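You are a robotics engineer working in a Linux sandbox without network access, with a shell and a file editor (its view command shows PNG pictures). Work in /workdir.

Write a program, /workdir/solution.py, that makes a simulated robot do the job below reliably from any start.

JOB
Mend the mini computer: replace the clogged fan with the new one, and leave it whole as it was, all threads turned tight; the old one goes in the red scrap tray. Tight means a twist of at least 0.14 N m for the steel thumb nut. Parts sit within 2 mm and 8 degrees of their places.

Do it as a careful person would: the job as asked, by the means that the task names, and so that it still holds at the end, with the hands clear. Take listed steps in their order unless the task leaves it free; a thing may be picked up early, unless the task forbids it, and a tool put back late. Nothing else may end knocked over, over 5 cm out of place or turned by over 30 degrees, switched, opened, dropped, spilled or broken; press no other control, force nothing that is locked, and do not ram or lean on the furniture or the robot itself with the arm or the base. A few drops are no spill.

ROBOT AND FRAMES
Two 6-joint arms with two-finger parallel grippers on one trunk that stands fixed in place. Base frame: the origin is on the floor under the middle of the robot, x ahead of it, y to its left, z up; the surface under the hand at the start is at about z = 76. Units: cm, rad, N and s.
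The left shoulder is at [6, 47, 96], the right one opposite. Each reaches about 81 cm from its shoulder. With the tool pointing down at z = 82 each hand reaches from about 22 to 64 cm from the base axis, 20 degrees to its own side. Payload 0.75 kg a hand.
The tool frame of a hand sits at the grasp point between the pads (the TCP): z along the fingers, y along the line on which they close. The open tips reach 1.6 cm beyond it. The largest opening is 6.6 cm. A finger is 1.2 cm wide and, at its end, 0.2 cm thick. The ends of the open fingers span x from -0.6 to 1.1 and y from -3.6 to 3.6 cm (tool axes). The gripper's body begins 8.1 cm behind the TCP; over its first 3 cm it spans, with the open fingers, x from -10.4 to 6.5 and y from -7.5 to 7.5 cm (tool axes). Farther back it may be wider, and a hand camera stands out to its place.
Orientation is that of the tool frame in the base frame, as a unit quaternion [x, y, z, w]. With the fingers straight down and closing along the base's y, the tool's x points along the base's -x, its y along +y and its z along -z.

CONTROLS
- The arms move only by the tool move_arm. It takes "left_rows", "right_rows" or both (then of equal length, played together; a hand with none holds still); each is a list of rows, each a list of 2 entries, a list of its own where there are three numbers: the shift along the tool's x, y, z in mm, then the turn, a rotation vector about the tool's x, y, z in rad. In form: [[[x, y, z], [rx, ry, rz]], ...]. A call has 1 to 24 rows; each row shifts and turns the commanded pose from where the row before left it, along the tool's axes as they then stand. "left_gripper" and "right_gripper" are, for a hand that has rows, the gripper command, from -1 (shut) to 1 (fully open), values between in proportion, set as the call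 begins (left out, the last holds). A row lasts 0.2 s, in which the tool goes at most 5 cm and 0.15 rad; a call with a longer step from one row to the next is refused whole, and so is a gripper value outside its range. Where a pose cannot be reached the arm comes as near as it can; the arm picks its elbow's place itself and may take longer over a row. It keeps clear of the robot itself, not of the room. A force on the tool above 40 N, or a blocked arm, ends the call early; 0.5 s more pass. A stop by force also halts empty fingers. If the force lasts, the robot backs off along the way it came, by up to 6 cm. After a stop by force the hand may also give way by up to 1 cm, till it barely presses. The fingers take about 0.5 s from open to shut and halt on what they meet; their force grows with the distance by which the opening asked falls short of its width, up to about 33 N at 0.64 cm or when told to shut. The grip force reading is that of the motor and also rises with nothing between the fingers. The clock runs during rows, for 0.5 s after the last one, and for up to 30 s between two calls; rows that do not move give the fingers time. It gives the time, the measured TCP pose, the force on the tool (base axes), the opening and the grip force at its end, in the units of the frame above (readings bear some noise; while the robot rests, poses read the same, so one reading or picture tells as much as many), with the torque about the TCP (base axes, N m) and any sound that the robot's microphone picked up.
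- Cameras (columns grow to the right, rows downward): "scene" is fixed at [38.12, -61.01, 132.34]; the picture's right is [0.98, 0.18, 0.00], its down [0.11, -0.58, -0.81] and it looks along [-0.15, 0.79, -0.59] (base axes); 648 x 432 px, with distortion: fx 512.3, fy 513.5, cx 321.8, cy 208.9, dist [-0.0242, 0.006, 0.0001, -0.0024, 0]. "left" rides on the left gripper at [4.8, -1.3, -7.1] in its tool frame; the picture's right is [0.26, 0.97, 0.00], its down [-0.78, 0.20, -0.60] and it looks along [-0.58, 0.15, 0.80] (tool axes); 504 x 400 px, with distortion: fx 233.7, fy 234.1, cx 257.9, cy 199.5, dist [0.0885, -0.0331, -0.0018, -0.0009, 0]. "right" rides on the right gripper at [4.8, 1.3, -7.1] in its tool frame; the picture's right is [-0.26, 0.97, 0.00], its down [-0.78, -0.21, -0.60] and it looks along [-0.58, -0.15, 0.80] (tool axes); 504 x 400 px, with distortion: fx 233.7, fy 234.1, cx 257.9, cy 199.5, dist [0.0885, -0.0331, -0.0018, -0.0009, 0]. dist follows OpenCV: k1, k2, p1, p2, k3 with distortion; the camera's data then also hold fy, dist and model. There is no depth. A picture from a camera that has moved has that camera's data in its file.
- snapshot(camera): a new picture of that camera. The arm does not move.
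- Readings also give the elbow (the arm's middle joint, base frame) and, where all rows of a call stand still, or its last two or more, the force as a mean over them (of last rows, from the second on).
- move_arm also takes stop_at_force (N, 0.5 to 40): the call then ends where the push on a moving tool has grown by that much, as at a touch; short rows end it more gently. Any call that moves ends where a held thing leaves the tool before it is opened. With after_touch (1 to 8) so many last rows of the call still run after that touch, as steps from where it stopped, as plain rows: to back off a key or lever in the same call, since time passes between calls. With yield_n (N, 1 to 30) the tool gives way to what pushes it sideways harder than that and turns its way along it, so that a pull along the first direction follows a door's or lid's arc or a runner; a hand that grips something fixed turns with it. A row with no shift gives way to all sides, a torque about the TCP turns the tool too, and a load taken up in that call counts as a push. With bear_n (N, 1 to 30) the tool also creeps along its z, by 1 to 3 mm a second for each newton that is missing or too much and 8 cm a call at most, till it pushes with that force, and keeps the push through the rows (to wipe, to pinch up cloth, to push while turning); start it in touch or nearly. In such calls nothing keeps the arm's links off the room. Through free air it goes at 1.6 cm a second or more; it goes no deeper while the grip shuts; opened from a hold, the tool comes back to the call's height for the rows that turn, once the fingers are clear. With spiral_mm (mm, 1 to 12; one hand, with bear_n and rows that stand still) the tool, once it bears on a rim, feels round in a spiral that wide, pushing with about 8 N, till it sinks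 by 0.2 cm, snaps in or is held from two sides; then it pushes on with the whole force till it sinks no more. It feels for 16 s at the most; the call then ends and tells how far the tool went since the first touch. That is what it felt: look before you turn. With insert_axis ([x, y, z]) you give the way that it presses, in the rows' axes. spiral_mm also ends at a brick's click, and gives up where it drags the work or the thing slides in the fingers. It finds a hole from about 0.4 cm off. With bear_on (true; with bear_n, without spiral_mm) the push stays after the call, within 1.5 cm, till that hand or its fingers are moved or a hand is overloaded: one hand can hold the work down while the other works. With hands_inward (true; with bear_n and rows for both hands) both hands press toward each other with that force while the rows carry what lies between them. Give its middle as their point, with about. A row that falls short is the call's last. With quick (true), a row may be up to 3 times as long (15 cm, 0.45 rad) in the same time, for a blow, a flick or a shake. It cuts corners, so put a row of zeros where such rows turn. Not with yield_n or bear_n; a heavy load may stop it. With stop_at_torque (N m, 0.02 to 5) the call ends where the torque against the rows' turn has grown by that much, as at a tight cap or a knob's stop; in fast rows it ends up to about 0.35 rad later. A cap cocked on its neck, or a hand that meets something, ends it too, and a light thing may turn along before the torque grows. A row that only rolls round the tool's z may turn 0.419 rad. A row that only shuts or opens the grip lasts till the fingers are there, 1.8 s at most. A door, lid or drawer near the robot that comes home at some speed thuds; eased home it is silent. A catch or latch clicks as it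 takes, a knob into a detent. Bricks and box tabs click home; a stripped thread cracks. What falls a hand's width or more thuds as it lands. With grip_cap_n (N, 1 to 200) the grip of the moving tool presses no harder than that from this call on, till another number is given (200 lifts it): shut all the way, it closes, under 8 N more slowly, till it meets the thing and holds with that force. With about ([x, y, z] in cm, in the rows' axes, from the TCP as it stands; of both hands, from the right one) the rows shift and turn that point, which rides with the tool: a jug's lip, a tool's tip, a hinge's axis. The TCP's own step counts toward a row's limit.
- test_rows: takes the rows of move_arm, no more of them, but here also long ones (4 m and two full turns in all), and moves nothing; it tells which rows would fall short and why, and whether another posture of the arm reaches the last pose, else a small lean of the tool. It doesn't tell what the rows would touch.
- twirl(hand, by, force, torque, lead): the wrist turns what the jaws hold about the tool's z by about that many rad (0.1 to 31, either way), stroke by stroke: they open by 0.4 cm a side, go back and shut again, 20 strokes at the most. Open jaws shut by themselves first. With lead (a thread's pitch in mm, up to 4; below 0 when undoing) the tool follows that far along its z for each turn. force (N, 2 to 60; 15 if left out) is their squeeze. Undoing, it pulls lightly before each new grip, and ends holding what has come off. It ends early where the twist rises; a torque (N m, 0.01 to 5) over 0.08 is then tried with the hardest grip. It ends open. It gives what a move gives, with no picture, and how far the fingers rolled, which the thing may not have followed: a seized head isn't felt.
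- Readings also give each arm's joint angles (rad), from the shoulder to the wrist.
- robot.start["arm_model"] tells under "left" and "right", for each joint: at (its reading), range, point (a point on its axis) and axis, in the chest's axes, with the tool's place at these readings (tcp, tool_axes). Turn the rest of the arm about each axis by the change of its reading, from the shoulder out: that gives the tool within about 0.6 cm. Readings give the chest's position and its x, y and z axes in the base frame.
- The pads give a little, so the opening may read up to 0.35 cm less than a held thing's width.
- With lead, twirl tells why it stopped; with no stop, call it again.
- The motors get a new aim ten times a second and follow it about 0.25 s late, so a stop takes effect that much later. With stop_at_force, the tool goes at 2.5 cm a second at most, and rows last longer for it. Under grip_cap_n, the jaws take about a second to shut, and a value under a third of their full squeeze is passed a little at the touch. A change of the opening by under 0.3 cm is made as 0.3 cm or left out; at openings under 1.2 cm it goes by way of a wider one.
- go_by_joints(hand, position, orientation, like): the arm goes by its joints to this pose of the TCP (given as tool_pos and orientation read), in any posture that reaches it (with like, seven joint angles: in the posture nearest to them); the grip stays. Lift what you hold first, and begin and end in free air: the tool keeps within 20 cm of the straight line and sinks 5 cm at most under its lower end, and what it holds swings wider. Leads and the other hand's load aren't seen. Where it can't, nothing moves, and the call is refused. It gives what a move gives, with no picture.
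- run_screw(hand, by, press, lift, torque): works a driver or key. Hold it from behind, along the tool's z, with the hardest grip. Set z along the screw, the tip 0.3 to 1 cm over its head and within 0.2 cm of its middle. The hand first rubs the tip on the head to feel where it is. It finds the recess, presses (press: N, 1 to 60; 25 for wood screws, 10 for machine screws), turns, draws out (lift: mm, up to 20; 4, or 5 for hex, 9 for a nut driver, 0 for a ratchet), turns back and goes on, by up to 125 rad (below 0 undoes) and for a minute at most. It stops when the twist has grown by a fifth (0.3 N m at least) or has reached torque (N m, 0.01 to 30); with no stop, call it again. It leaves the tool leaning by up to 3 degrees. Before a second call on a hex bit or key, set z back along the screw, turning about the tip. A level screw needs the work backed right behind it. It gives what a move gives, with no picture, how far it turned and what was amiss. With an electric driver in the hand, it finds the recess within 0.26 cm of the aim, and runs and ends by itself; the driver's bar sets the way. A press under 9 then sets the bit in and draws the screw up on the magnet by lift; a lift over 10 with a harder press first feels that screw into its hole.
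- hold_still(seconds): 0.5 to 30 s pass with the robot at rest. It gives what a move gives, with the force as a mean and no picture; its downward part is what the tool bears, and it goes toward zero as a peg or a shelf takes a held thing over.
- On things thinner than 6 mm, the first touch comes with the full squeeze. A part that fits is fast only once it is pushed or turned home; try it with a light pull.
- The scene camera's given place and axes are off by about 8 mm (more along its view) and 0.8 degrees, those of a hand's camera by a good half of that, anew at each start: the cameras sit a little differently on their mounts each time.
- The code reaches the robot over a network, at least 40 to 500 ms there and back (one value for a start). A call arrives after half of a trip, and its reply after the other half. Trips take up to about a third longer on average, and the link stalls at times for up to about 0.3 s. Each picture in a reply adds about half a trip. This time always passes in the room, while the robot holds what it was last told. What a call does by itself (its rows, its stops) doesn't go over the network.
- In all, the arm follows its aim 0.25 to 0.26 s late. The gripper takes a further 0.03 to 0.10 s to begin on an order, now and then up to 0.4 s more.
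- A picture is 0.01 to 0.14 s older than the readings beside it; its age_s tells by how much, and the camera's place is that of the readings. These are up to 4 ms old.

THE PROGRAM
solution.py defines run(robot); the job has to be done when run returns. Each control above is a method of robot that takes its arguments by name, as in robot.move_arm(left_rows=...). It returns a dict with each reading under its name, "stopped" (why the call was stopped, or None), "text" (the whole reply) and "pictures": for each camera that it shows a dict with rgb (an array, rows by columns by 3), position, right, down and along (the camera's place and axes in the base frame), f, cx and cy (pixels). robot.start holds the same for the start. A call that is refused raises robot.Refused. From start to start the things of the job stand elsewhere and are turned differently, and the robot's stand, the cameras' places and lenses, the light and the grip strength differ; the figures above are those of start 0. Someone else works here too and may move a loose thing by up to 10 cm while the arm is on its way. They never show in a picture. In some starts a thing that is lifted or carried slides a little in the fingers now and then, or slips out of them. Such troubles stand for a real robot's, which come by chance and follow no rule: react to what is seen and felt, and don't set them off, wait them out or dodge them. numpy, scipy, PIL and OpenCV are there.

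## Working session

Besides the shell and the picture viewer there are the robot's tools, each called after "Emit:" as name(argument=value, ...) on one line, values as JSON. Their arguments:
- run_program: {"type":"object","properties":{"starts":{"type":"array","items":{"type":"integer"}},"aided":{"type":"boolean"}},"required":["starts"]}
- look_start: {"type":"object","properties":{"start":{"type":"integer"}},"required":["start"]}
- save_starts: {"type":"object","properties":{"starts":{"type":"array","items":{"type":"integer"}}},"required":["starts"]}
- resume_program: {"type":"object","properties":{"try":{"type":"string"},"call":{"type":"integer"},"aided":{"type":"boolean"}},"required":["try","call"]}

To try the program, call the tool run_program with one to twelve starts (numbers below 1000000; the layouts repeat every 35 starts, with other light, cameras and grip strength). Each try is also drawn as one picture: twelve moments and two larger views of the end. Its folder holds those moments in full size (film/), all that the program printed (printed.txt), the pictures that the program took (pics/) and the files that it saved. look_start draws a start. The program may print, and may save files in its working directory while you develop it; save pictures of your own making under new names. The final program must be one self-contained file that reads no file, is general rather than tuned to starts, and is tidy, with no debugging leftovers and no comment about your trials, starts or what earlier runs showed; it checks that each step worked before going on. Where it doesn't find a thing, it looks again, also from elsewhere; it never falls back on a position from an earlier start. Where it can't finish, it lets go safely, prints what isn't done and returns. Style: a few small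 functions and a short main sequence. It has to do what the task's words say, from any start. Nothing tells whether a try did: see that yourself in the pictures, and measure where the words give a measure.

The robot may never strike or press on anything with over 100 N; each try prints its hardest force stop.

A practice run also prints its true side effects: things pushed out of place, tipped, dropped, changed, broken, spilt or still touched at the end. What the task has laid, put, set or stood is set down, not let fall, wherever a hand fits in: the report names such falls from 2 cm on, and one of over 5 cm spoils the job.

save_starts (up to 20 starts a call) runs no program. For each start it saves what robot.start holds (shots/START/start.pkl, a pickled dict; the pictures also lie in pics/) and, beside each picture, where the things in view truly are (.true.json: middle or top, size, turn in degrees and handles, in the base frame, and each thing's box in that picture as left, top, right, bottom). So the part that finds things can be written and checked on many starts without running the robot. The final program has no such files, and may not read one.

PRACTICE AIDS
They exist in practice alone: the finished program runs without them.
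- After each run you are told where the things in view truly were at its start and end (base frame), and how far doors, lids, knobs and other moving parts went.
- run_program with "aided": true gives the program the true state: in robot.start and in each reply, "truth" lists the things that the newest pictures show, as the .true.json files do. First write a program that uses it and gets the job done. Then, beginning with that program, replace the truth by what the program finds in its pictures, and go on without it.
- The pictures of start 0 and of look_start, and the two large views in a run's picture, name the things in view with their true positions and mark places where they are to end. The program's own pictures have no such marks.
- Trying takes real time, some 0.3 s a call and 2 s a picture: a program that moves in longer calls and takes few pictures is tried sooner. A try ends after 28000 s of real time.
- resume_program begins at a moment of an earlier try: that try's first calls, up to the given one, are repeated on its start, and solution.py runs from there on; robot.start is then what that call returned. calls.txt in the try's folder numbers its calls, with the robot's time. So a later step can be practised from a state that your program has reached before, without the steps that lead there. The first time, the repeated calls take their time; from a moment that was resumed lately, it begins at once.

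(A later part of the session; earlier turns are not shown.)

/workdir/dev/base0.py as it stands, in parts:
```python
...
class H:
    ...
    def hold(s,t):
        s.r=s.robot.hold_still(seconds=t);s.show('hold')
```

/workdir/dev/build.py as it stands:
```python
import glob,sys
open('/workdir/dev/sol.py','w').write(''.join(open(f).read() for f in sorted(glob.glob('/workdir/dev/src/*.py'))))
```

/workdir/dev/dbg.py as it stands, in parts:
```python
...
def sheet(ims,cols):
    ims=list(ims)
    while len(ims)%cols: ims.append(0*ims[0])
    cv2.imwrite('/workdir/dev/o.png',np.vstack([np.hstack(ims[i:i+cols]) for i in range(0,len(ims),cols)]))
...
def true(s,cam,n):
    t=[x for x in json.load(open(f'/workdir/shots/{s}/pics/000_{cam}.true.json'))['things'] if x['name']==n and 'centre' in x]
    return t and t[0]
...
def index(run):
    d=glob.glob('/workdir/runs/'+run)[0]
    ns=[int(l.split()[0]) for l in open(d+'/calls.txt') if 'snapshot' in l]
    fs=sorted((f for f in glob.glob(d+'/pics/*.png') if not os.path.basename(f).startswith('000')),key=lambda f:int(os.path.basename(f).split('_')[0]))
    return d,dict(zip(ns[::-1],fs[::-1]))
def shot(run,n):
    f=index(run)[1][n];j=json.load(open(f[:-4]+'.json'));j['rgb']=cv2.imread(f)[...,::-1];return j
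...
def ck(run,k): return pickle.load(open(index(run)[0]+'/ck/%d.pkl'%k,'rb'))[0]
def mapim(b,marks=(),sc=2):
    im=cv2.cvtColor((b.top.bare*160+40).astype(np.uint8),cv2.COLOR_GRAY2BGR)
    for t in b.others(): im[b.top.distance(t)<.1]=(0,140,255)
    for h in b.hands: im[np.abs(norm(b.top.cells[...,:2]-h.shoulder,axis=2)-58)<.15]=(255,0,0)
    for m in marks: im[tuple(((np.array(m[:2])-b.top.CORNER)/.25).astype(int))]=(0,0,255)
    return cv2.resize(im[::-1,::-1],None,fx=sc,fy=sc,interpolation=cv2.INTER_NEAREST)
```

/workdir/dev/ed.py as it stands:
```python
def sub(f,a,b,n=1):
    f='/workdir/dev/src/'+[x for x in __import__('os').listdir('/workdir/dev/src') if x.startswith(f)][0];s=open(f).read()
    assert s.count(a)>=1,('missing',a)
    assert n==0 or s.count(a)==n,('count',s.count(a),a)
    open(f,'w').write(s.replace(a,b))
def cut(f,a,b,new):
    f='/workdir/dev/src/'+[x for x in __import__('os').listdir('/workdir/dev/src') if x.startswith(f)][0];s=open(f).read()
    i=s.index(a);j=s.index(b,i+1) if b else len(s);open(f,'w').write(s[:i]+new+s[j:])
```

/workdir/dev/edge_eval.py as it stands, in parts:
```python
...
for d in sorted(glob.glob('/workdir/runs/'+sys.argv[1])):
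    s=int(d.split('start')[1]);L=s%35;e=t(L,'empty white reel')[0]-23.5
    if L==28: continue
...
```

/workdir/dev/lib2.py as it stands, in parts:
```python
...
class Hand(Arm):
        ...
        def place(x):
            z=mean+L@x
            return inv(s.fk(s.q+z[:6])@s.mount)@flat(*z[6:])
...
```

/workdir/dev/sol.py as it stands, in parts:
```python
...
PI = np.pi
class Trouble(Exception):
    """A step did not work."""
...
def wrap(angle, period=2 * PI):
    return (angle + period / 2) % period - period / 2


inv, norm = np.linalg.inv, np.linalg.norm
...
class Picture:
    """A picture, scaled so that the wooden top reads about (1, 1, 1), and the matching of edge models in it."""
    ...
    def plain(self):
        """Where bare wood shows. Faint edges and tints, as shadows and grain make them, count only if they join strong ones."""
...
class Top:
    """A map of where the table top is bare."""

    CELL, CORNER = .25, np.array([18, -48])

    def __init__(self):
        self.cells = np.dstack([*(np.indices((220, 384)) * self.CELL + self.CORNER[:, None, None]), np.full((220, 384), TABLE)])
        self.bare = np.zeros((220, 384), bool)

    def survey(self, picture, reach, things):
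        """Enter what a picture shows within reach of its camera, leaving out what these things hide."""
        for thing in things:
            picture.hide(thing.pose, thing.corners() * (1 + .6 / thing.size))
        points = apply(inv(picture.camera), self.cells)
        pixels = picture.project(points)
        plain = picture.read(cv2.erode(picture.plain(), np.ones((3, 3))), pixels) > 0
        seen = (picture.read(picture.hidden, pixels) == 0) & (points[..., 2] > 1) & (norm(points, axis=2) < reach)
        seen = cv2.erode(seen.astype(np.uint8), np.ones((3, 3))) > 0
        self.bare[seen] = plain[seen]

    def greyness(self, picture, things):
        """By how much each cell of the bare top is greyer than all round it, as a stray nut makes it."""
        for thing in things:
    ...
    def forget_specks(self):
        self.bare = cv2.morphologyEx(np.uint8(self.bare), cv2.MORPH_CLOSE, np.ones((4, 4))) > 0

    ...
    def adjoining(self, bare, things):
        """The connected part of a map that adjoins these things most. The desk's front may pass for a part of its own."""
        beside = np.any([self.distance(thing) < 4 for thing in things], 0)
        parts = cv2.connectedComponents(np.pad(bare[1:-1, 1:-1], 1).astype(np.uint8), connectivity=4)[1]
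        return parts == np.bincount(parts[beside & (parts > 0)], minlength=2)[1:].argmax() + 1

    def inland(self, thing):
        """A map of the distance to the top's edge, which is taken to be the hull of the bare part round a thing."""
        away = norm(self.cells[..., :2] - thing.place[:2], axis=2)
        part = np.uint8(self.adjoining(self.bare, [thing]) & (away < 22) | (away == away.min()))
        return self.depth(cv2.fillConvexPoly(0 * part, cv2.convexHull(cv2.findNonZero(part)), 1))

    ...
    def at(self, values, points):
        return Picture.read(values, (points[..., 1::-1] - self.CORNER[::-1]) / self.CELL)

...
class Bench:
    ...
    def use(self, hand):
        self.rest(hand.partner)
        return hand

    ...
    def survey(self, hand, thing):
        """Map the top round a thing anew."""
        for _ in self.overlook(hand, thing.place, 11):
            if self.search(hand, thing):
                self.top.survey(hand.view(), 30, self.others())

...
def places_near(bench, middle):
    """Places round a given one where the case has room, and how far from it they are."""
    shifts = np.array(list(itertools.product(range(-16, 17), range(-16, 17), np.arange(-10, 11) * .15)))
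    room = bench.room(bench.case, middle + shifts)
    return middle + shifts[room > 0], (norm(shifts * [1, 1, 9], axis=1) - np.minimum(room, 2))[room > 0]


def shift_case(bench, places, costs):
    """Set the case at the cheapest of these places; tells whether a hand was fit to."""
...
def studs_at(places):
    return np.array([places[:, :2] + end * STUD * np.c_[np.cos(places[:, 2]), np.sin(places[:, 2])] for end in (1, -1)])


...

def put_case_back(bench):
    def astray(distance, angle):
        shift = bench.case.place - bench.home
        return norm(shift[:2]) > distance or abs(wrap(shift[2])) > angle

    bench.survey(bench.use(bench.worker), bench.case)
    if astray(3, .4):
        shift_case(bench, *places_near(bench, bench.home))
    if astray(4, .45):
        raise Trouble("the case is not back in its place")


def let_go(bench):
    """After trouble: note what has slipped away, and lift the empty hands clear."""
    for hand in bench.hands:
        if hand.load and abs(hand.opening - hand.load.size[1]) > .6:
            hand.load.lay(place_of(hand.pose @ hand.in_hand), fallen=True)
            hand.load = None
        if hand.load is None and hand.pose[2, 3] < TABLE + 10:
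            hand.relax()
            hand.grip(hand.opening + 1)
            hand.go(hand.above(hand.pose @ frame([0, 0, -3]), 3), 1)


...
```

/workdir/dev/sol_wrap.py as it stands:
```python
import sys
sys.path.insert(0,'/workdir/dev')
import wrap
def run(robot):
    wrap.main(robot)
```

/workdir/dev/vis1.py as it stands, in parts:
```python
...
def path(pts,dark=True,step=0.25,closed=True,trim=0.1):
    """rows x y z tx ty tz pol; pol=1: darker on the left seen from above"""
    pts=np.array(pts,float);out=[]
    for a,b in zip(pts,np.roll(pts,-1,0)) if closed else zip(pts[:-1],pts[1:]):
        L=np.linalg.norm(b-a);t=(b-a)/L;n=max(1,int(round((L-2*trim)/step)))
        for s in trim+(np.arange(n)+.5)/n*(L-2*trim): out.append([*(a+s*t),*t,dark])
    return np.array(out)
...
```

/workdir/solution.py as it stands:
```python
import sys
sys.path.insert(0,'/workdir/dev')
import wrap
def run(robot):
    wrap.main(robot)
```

View /workdir/dev/o.png

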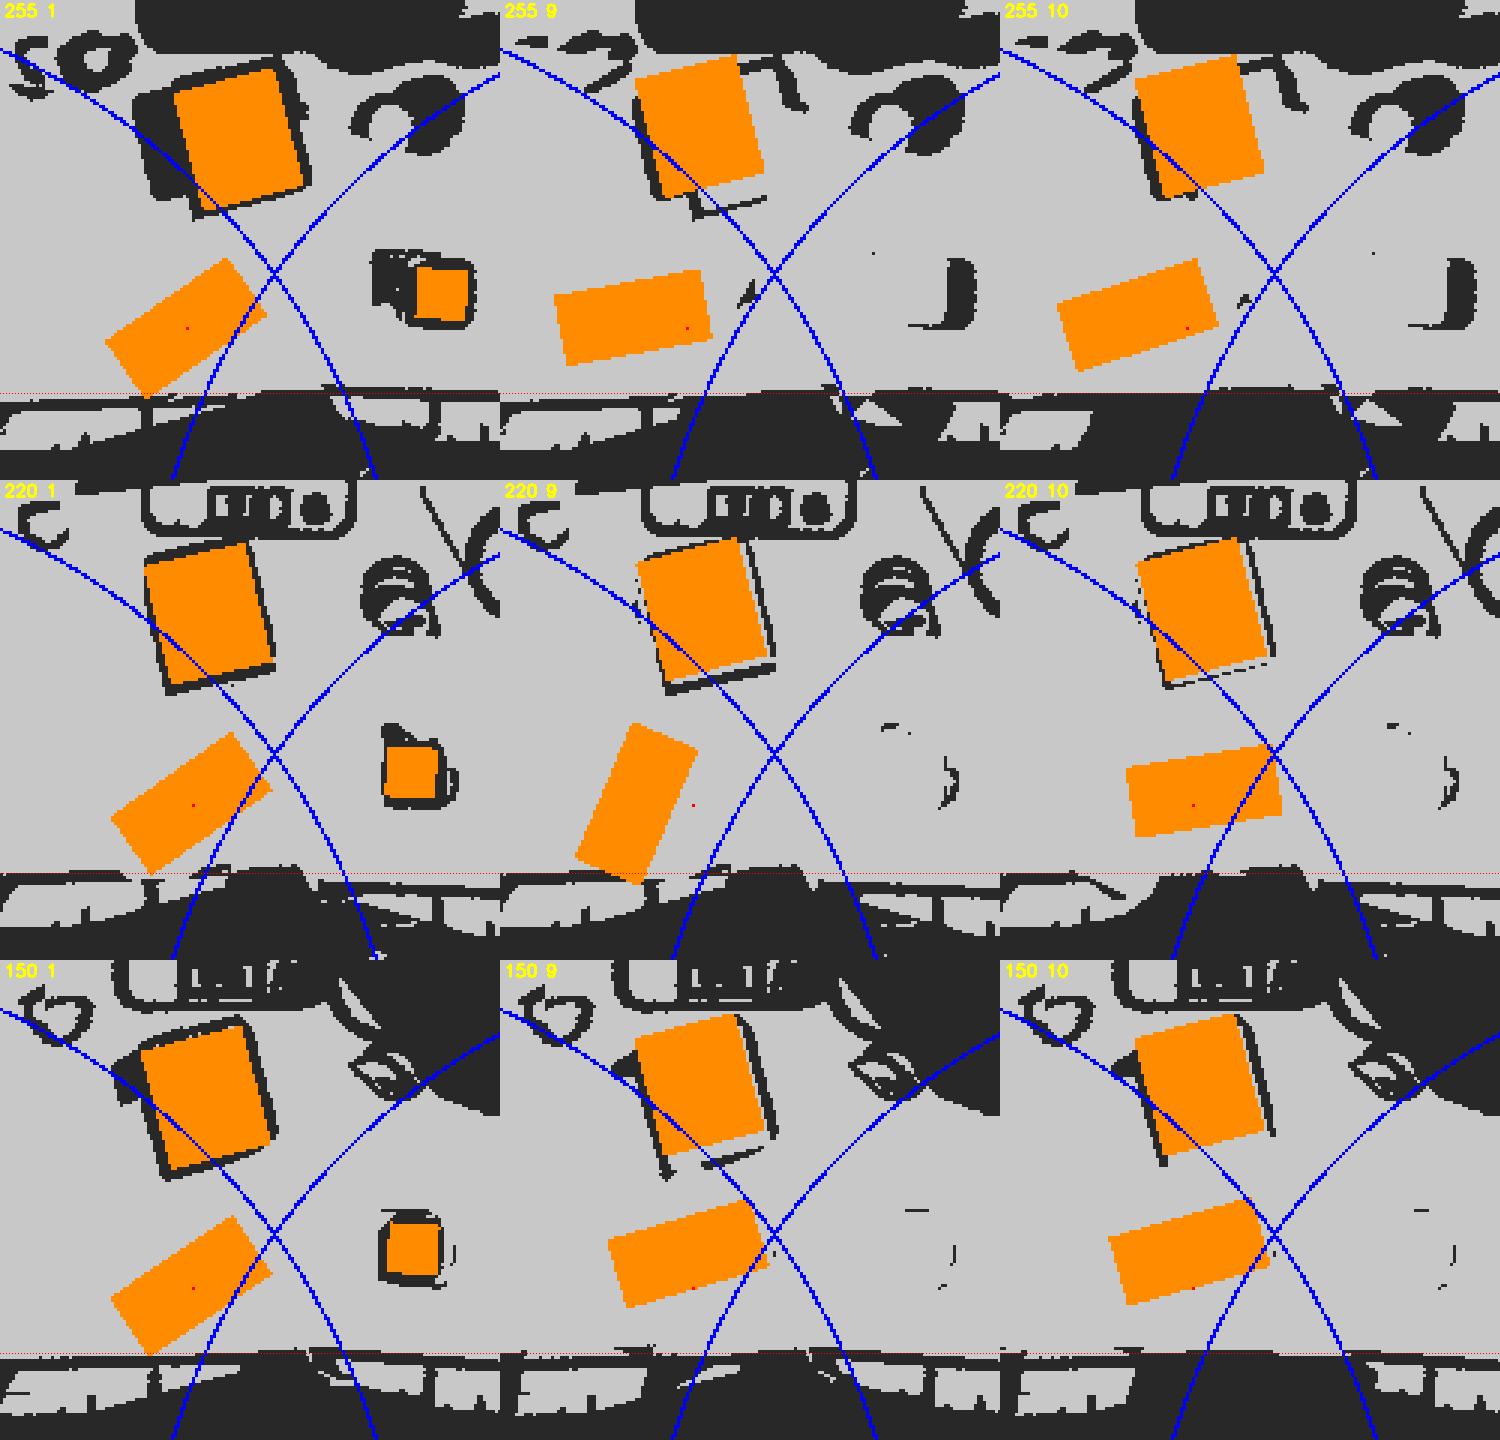

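```bash
cd /workdir/dev; cat > edge_eval2.py <<'E'
from dbg import *
import sol,copy
def t(s,n):
    for cam in ('scene','left','right'):
        x=true(s,cam,n)
        if x: return np.r_[x['centre'][:2],np.radians(x['yaw'])]
ims=[]
for d in sorted(glob.glob('/workdir/runs/06[0127]_start*')+glob.glob('/workdir/runs/071_start*')):
    s=int(d.split('start')[1]);L=s%35;e=t(L,'empty white reel')[0]-23.5;run=os.path.basename(d)
    if L==28: continue
    n=min(k for k,f in index(run)[1].items() if 'scene' in f);p=Picture(shot(run,n));top=Top();top.bare[:]=True;top.survey(p,200,[])
    b=ck(run,1);st=studs_at(b.case.place[None]);m=b.top.at(b.top.inland(b.case),st).min();tr=st[...,0].min()-e
    b.top.bare&=top.bare;m2=b.top.at(b.top.inland(b.case),st).min()
    j=int((b.case.place[1]-b.top.CORNER[1])/.25)
    if tr<12: print('%3d %2d'%(s,L),p.camera[:3,3],'edge',e,'true %.1f old %.1f new %.1f'%(tr,m-tr,m2-tr))
    if L in (10,8): 
        im=mapim(b,sc=1);im[219-int((e-18)/.25),::3]=(0,0,255);cv2.putText(im,str(s),(4,16),0,.55,(0,255,255),2);ims.append(cv2.resize(im,None,fx=1.3,fy=1.3,interpolation=0))
sheet(ims,3)
E
python edge_eval2.py
```

```text
 57 22 [ 86.05  14.23 135.77] edge 25.0 true 9.0 old 0.5 new 0.0
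 58 23 [ 82.36  25.05 135.64] edge 25.0 true 8.1 old 0.5 new 0.3
 59 24 [ 77.34  34.34 130.42] edge 25.0 true 9.9 old 0.5 new -1.0
 61 26 [ 82.2   19.93 138.65] edge 25.0 true 10.3 old 0.5 new 0.5
 64 29 [ 89.4   28.77 131.17] edge 35.0 true 7.9 old 0.5 new 0.3
 72  2 [ 81.07  13.49 157.24] edge 30.0 true 6.7 old 0.7 new -1.8
 75  5 [ 72.6   29.69 137.54] edge 25.0 true 6.9 old 0.8 new -1.7
 77  7 [ 94.48  19.22 132.13] edge 30.0 true 7.0 old 1.5 new -1.8
 78  8 [ 87.03  -8.34 147.35] edge 35.0 true 6.2 old -0.0 new -0.5
 80 10 [ 93.76  12.   133.24] edge 30.0 true 3.1 old 3.9 new 0.3
 83 13 [ 59.53  55.7  129.02] edge 30.0 true 6.5 old 0.5 new -0.2
 85 15 [ 88.94  -5.63 131.5 ] edge 25.0 true 6.5 old 1.1 new 1.1
 89 19 [-13.08  50.89 134.25] edge 25.0 true 11.1 old 0.7 new 0.2
 91 21 [ 74.49 -19.97 145.63] edge 25.0 true 7.4 old 1.0 new -0.5
 92 22 [ 88.93   0.27 128.77] edge 25.0 true 9.0 old 0.5 new -0.0
 93 23 [ 87.51  14.22 136.09] edge 25.0 true 8.1 old 2.0 new 2.0
 94 24 [ 74.55 -31.24 138.73] edge 25.0 true 9.8 old 0.2 new 0.2
 96 26 [ -9.24  26.99 154.41] edge 25.0 true 10.5 old 0.3 new -1.0
100 30 [ 77.12 -16.44 144.38] edge 25.0 true 10.3 old 1.0 new -0.5
107  2 [ 84.21  20.76 143.31] edge 30.0 true 6.6 old 1.2 new -2.3
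 99 29 [101.38 -30.23 172.53] edge 35.0 true 7.8 old 0.2 new -1.4
128 23 [ -8.94 -48.68 129.87] edge 25.0 true 8.5 old 0.3 new -0.2
142  2 [ 89.56  18.07 137.44] edge 30.0 true 6.9 old 0.8 new -3.2
147  7 [ 69.43 -50.86 130.77] edge 30.0 true 7.2 old 0.9 new 0.5
148  8 [ 67.54 -39.68 151.66] edge 35.0 true 6.2 old 0.7 new -0.0
150 10 [ 75.32 -45.49 130.68] edge 30.0 true 3.0 old 0.7 new 0.5
155 15 [ 87.12  -2.61 134.01] edge 25.0 true 6.2 old 0.8 new -2.8
161 21 [ 82.33  12.4  141.29] edge 25.0 true 7.6 old 1.0 new -0.7
185 10 [ 82.11 -15.21 143.85] edge 30.0 true 3.0 old 0.5 new -1.3
220 10 [ 96.23   9.14 129.37] edge 30.0 true 3.2 old 3.8 new -0.2
255 10 [ 72.37 -84.72 144.61] edge 30.0 true 2.8 old 0.7 new 0.2
```

View /workdir/dev/o.png

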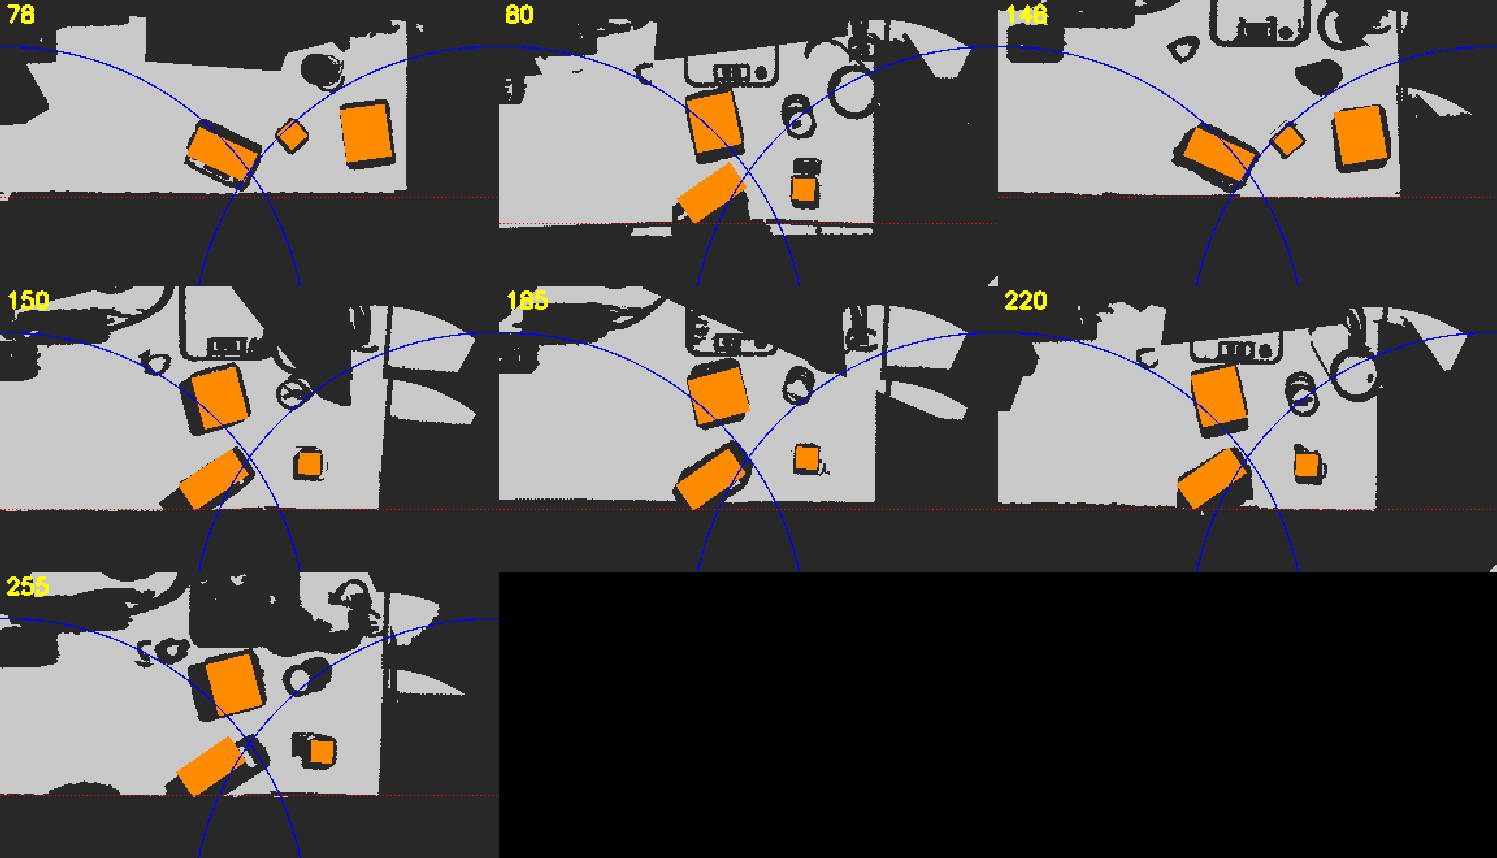

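```bash
cd /workdir/dev; python - <<'E'
from ed import *
sub('f','''    """A map of where the table top is bare."""
''','''    """A map of where the table top is bare. Seen from the robot's side, the desk's front may pass for bare top;
    so a second map, void, keeps what does not look bare from the other side."""
''')
sub('f','''        self.bare = np.zeros((220, 384), bool)
''','''        self.bare, self.void = np.zeros((2, 220, 384), bool)
''')
sub('f','''        self.bare[seen] = plain[seen]
''','''        self.bare[seen] = plain[seen]
        seen &= self.cells[..., 0] < picture.camera[0, 3]
        self.void[seen] = ~plain[seen]
''')
sub('f',''' adjoins these things most. The desk's front may pass for a part of its own."""''',''' adjoins these things most."""''')
sub('f','''np.uint8(self.adjoining(self.bare, [thing]) & (away < 22) |''','''np.uint8(self.adjoining(self.bare, [thing]) & ~self.void & (away < 22) |''')
cut('h','def put_case_back(bench):','def let_go(','''def put_case_back(bench):
    def astray(places):
        """By what share of 5 cm or 30 degrees places differ from the case's first one."""
        shifts = (places - bench.home).T
        return np.maximum(norm(shifts[:2], axis=0) / 5, np.abs(wrap(shifts[2])) / (PI / 6))

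    bench.survey(bench.use(bench.worker), bench.case)
    if astray(bench.case.place) > .7:
        if not np.any(astray(places_near(bench, bench.home)[0]) < .5):
            bench.top.forget_specks()
        places, costs = places_near(bench, bench.home)
        shift_case(bench, places, costs + 20 * astray(places))
    if astray(bench.case.place) > .85:
        raise Trouble("the case is not back in its place")


''')
E
python build.py; python - <<'E'
from dbg import *
import sol
for s in (255,220,150,185):
  for k in (9,10):
    b=ck('071_start%d'%s,k);b.top.void=np.zeros_like(b.top.bare);b.survey=lambda *a:None;b.use=lambda h:h
    b.case.place=b.case.place+[0,1,0]*np.array(s!=255)*0
    def take(h,c,hold): print(s,k,h.side,'tilt %.2f'%hold[2,0],end=' ')
    def sd(h,p): print(p-b.home);b.case.place=p
    b.take=take;b.set_down=sd
    try: sol.put_case_back(b)
    except Trouble as e: print(e)
E
python dry.py 0 all > /tmp/new.txt; grep -c . /tmp/new.txt; grep -E '!|CRASH|\{' /tmp/new.txt; grep case /tmp/new.txt
```

```text
255 9 left tilt -0.00 [ 1.    0.   -0.15]
255 10 left tilt -0.00 [ 1.    0.   -0.15]
220 9 left tilt -0.00 [1. 0. 0.]
220 10 left tilt -0.00 [0. 0. 0.]
35
15 l l:nut(45,12) l:nut(45,18) l:lid(35,19) GAP10 pull-0.5/0.6 l:old fan(39,-5) r:old fan(36,-14) l:new fan(51,23) {('fit_new_fan', 'left', 'iron'): (-0.5)}
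22 l l:nut(46,16) l:nut(46,22) l:lid(35,23) GAP11 pull0.5/0.6 l:old fan(37,-7) {('scrap_old_fan', 'trunk'): 1}
26 l l:nut(47,20) l:nut(34,4) l:lid(36,28) GAP10 pull0.5/0.6 l:old fan(34,-4) r:old fan(35,-19) l:new fan(31,-2) {('scrap_old_fan', 'trunk'): 1}
3 l l:nut(34,3) l:nut(32,17) l:lid(42,25) GAP10 pull0.5/0.6 l:old fan(33,-6) l:case(42,7) 
6 l l:case(42,6) l:nut(48,16) l:nut(31,5) l:lid(36,19) GAP10 pull0.5/0.6 l:old fan(31,-4) r:old fan(36,-20) l:new fan(32,-2) l:case(46,2) 
7 l l:case(39,4) l:nut(51,21) l:nut(46,26) l:lid(39,19) GAP10 pull0.5/0.6 l:old fan(40,-9) r:old fan(52,-3) l:case(37,-5) 
8 l l:nut(41,25) l:nut(40,19) l:lid(51,17) GAP10 pull0.5/0.6 l:old fan(40,-10) r:old fan(46,-21) l:new fan(49,30) l:case(45,8) 
9 l l:case(42,13) l:nut(33,8) l:nut(31,14) l:lid(39,23) GAP11 pull0.2/0.6 l:old fan(30,-3) r:old fan(37,-10) l:case(43,16) 
10 l l:case(38,7) l:nut(36,23) l:nut(36,-1) l:lid(46,18) GAP10 pull0.5/0.6 l:old fan(52,6) r:new fan(37,-8) l:new fan(43,27) 
11 l l:nut(48,16) l:nut(33,1) l:lid(35,19) GAP10 pull0.5/0.6 l:old fan(31,-4) r:old fan(38,-12) l:case(40,7) 
12 l l:case(48,13) l:nut(50,25) l:nut(36,10) l:lid(39,20) GAP10 pull-0.5/0.6 l:old fan(42,-5) l:case(51,16) 
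14 l l:case(41,3) l:nut(31,6) l:nut(31,0) l:case(41,3) l:lid(42,21) GAP10 pull-0.2/0.6 l:old fan(34,-5) r:old fan(35,-15) r:case(43,-1) 
17 l l:nut(37,9) l:nut(42,5) l:case(44,13) l:lid(41,27) GAP9 pull0.5/0.6 l:old fan(35,-3) l:case(45,13) 
21 l r:case(33,2) l:nut(45,18) l:nut(41,24) l:lid(35,15) GAP10 pull-0.5/0.6 l:old fan(47,6) l:new fan(33,24) l:case(34,0) 
23 l l:case(34,1) l:nut(45,13) l:nut(45,19) l:case(34,1) l:lid(35,20) GAP10 pull0.5/0.6 l:old fan(47,0) l:case(34,-2) 
25 l l:nut(46,28) l:nut(48,17) l:lid(36,21) GAP7 pull0.5/0.6 l:old fan(30,6) l:new fan(33,-3) l:case(41,10) 
28 r r:case(41,-9) r:nut(32,-8) r:nut(37,-5) r:lid(43,-23) GAP7 r:case(41,-9) pull0.5/0.6 r:old fan(30,-17) r:case(43,-5) 
31 l l:case(42,10) l:nut(36,2) l:nut(36,20) l:lid(48,22) GAP10 pull0.5/0.6 l:old fan(37,-5) r:old fan(40,-14) l:new fan(40,26) 
```

```bash
cd /workdir/dev; python - <<'E'
from ed import *
sub('h','if astray(bench.case.place) > .7:','if astray(bench.case.place) > .65:')
E
python build.py; cp sol_wrap.py ../solution.py
```

```text
(no output)
```

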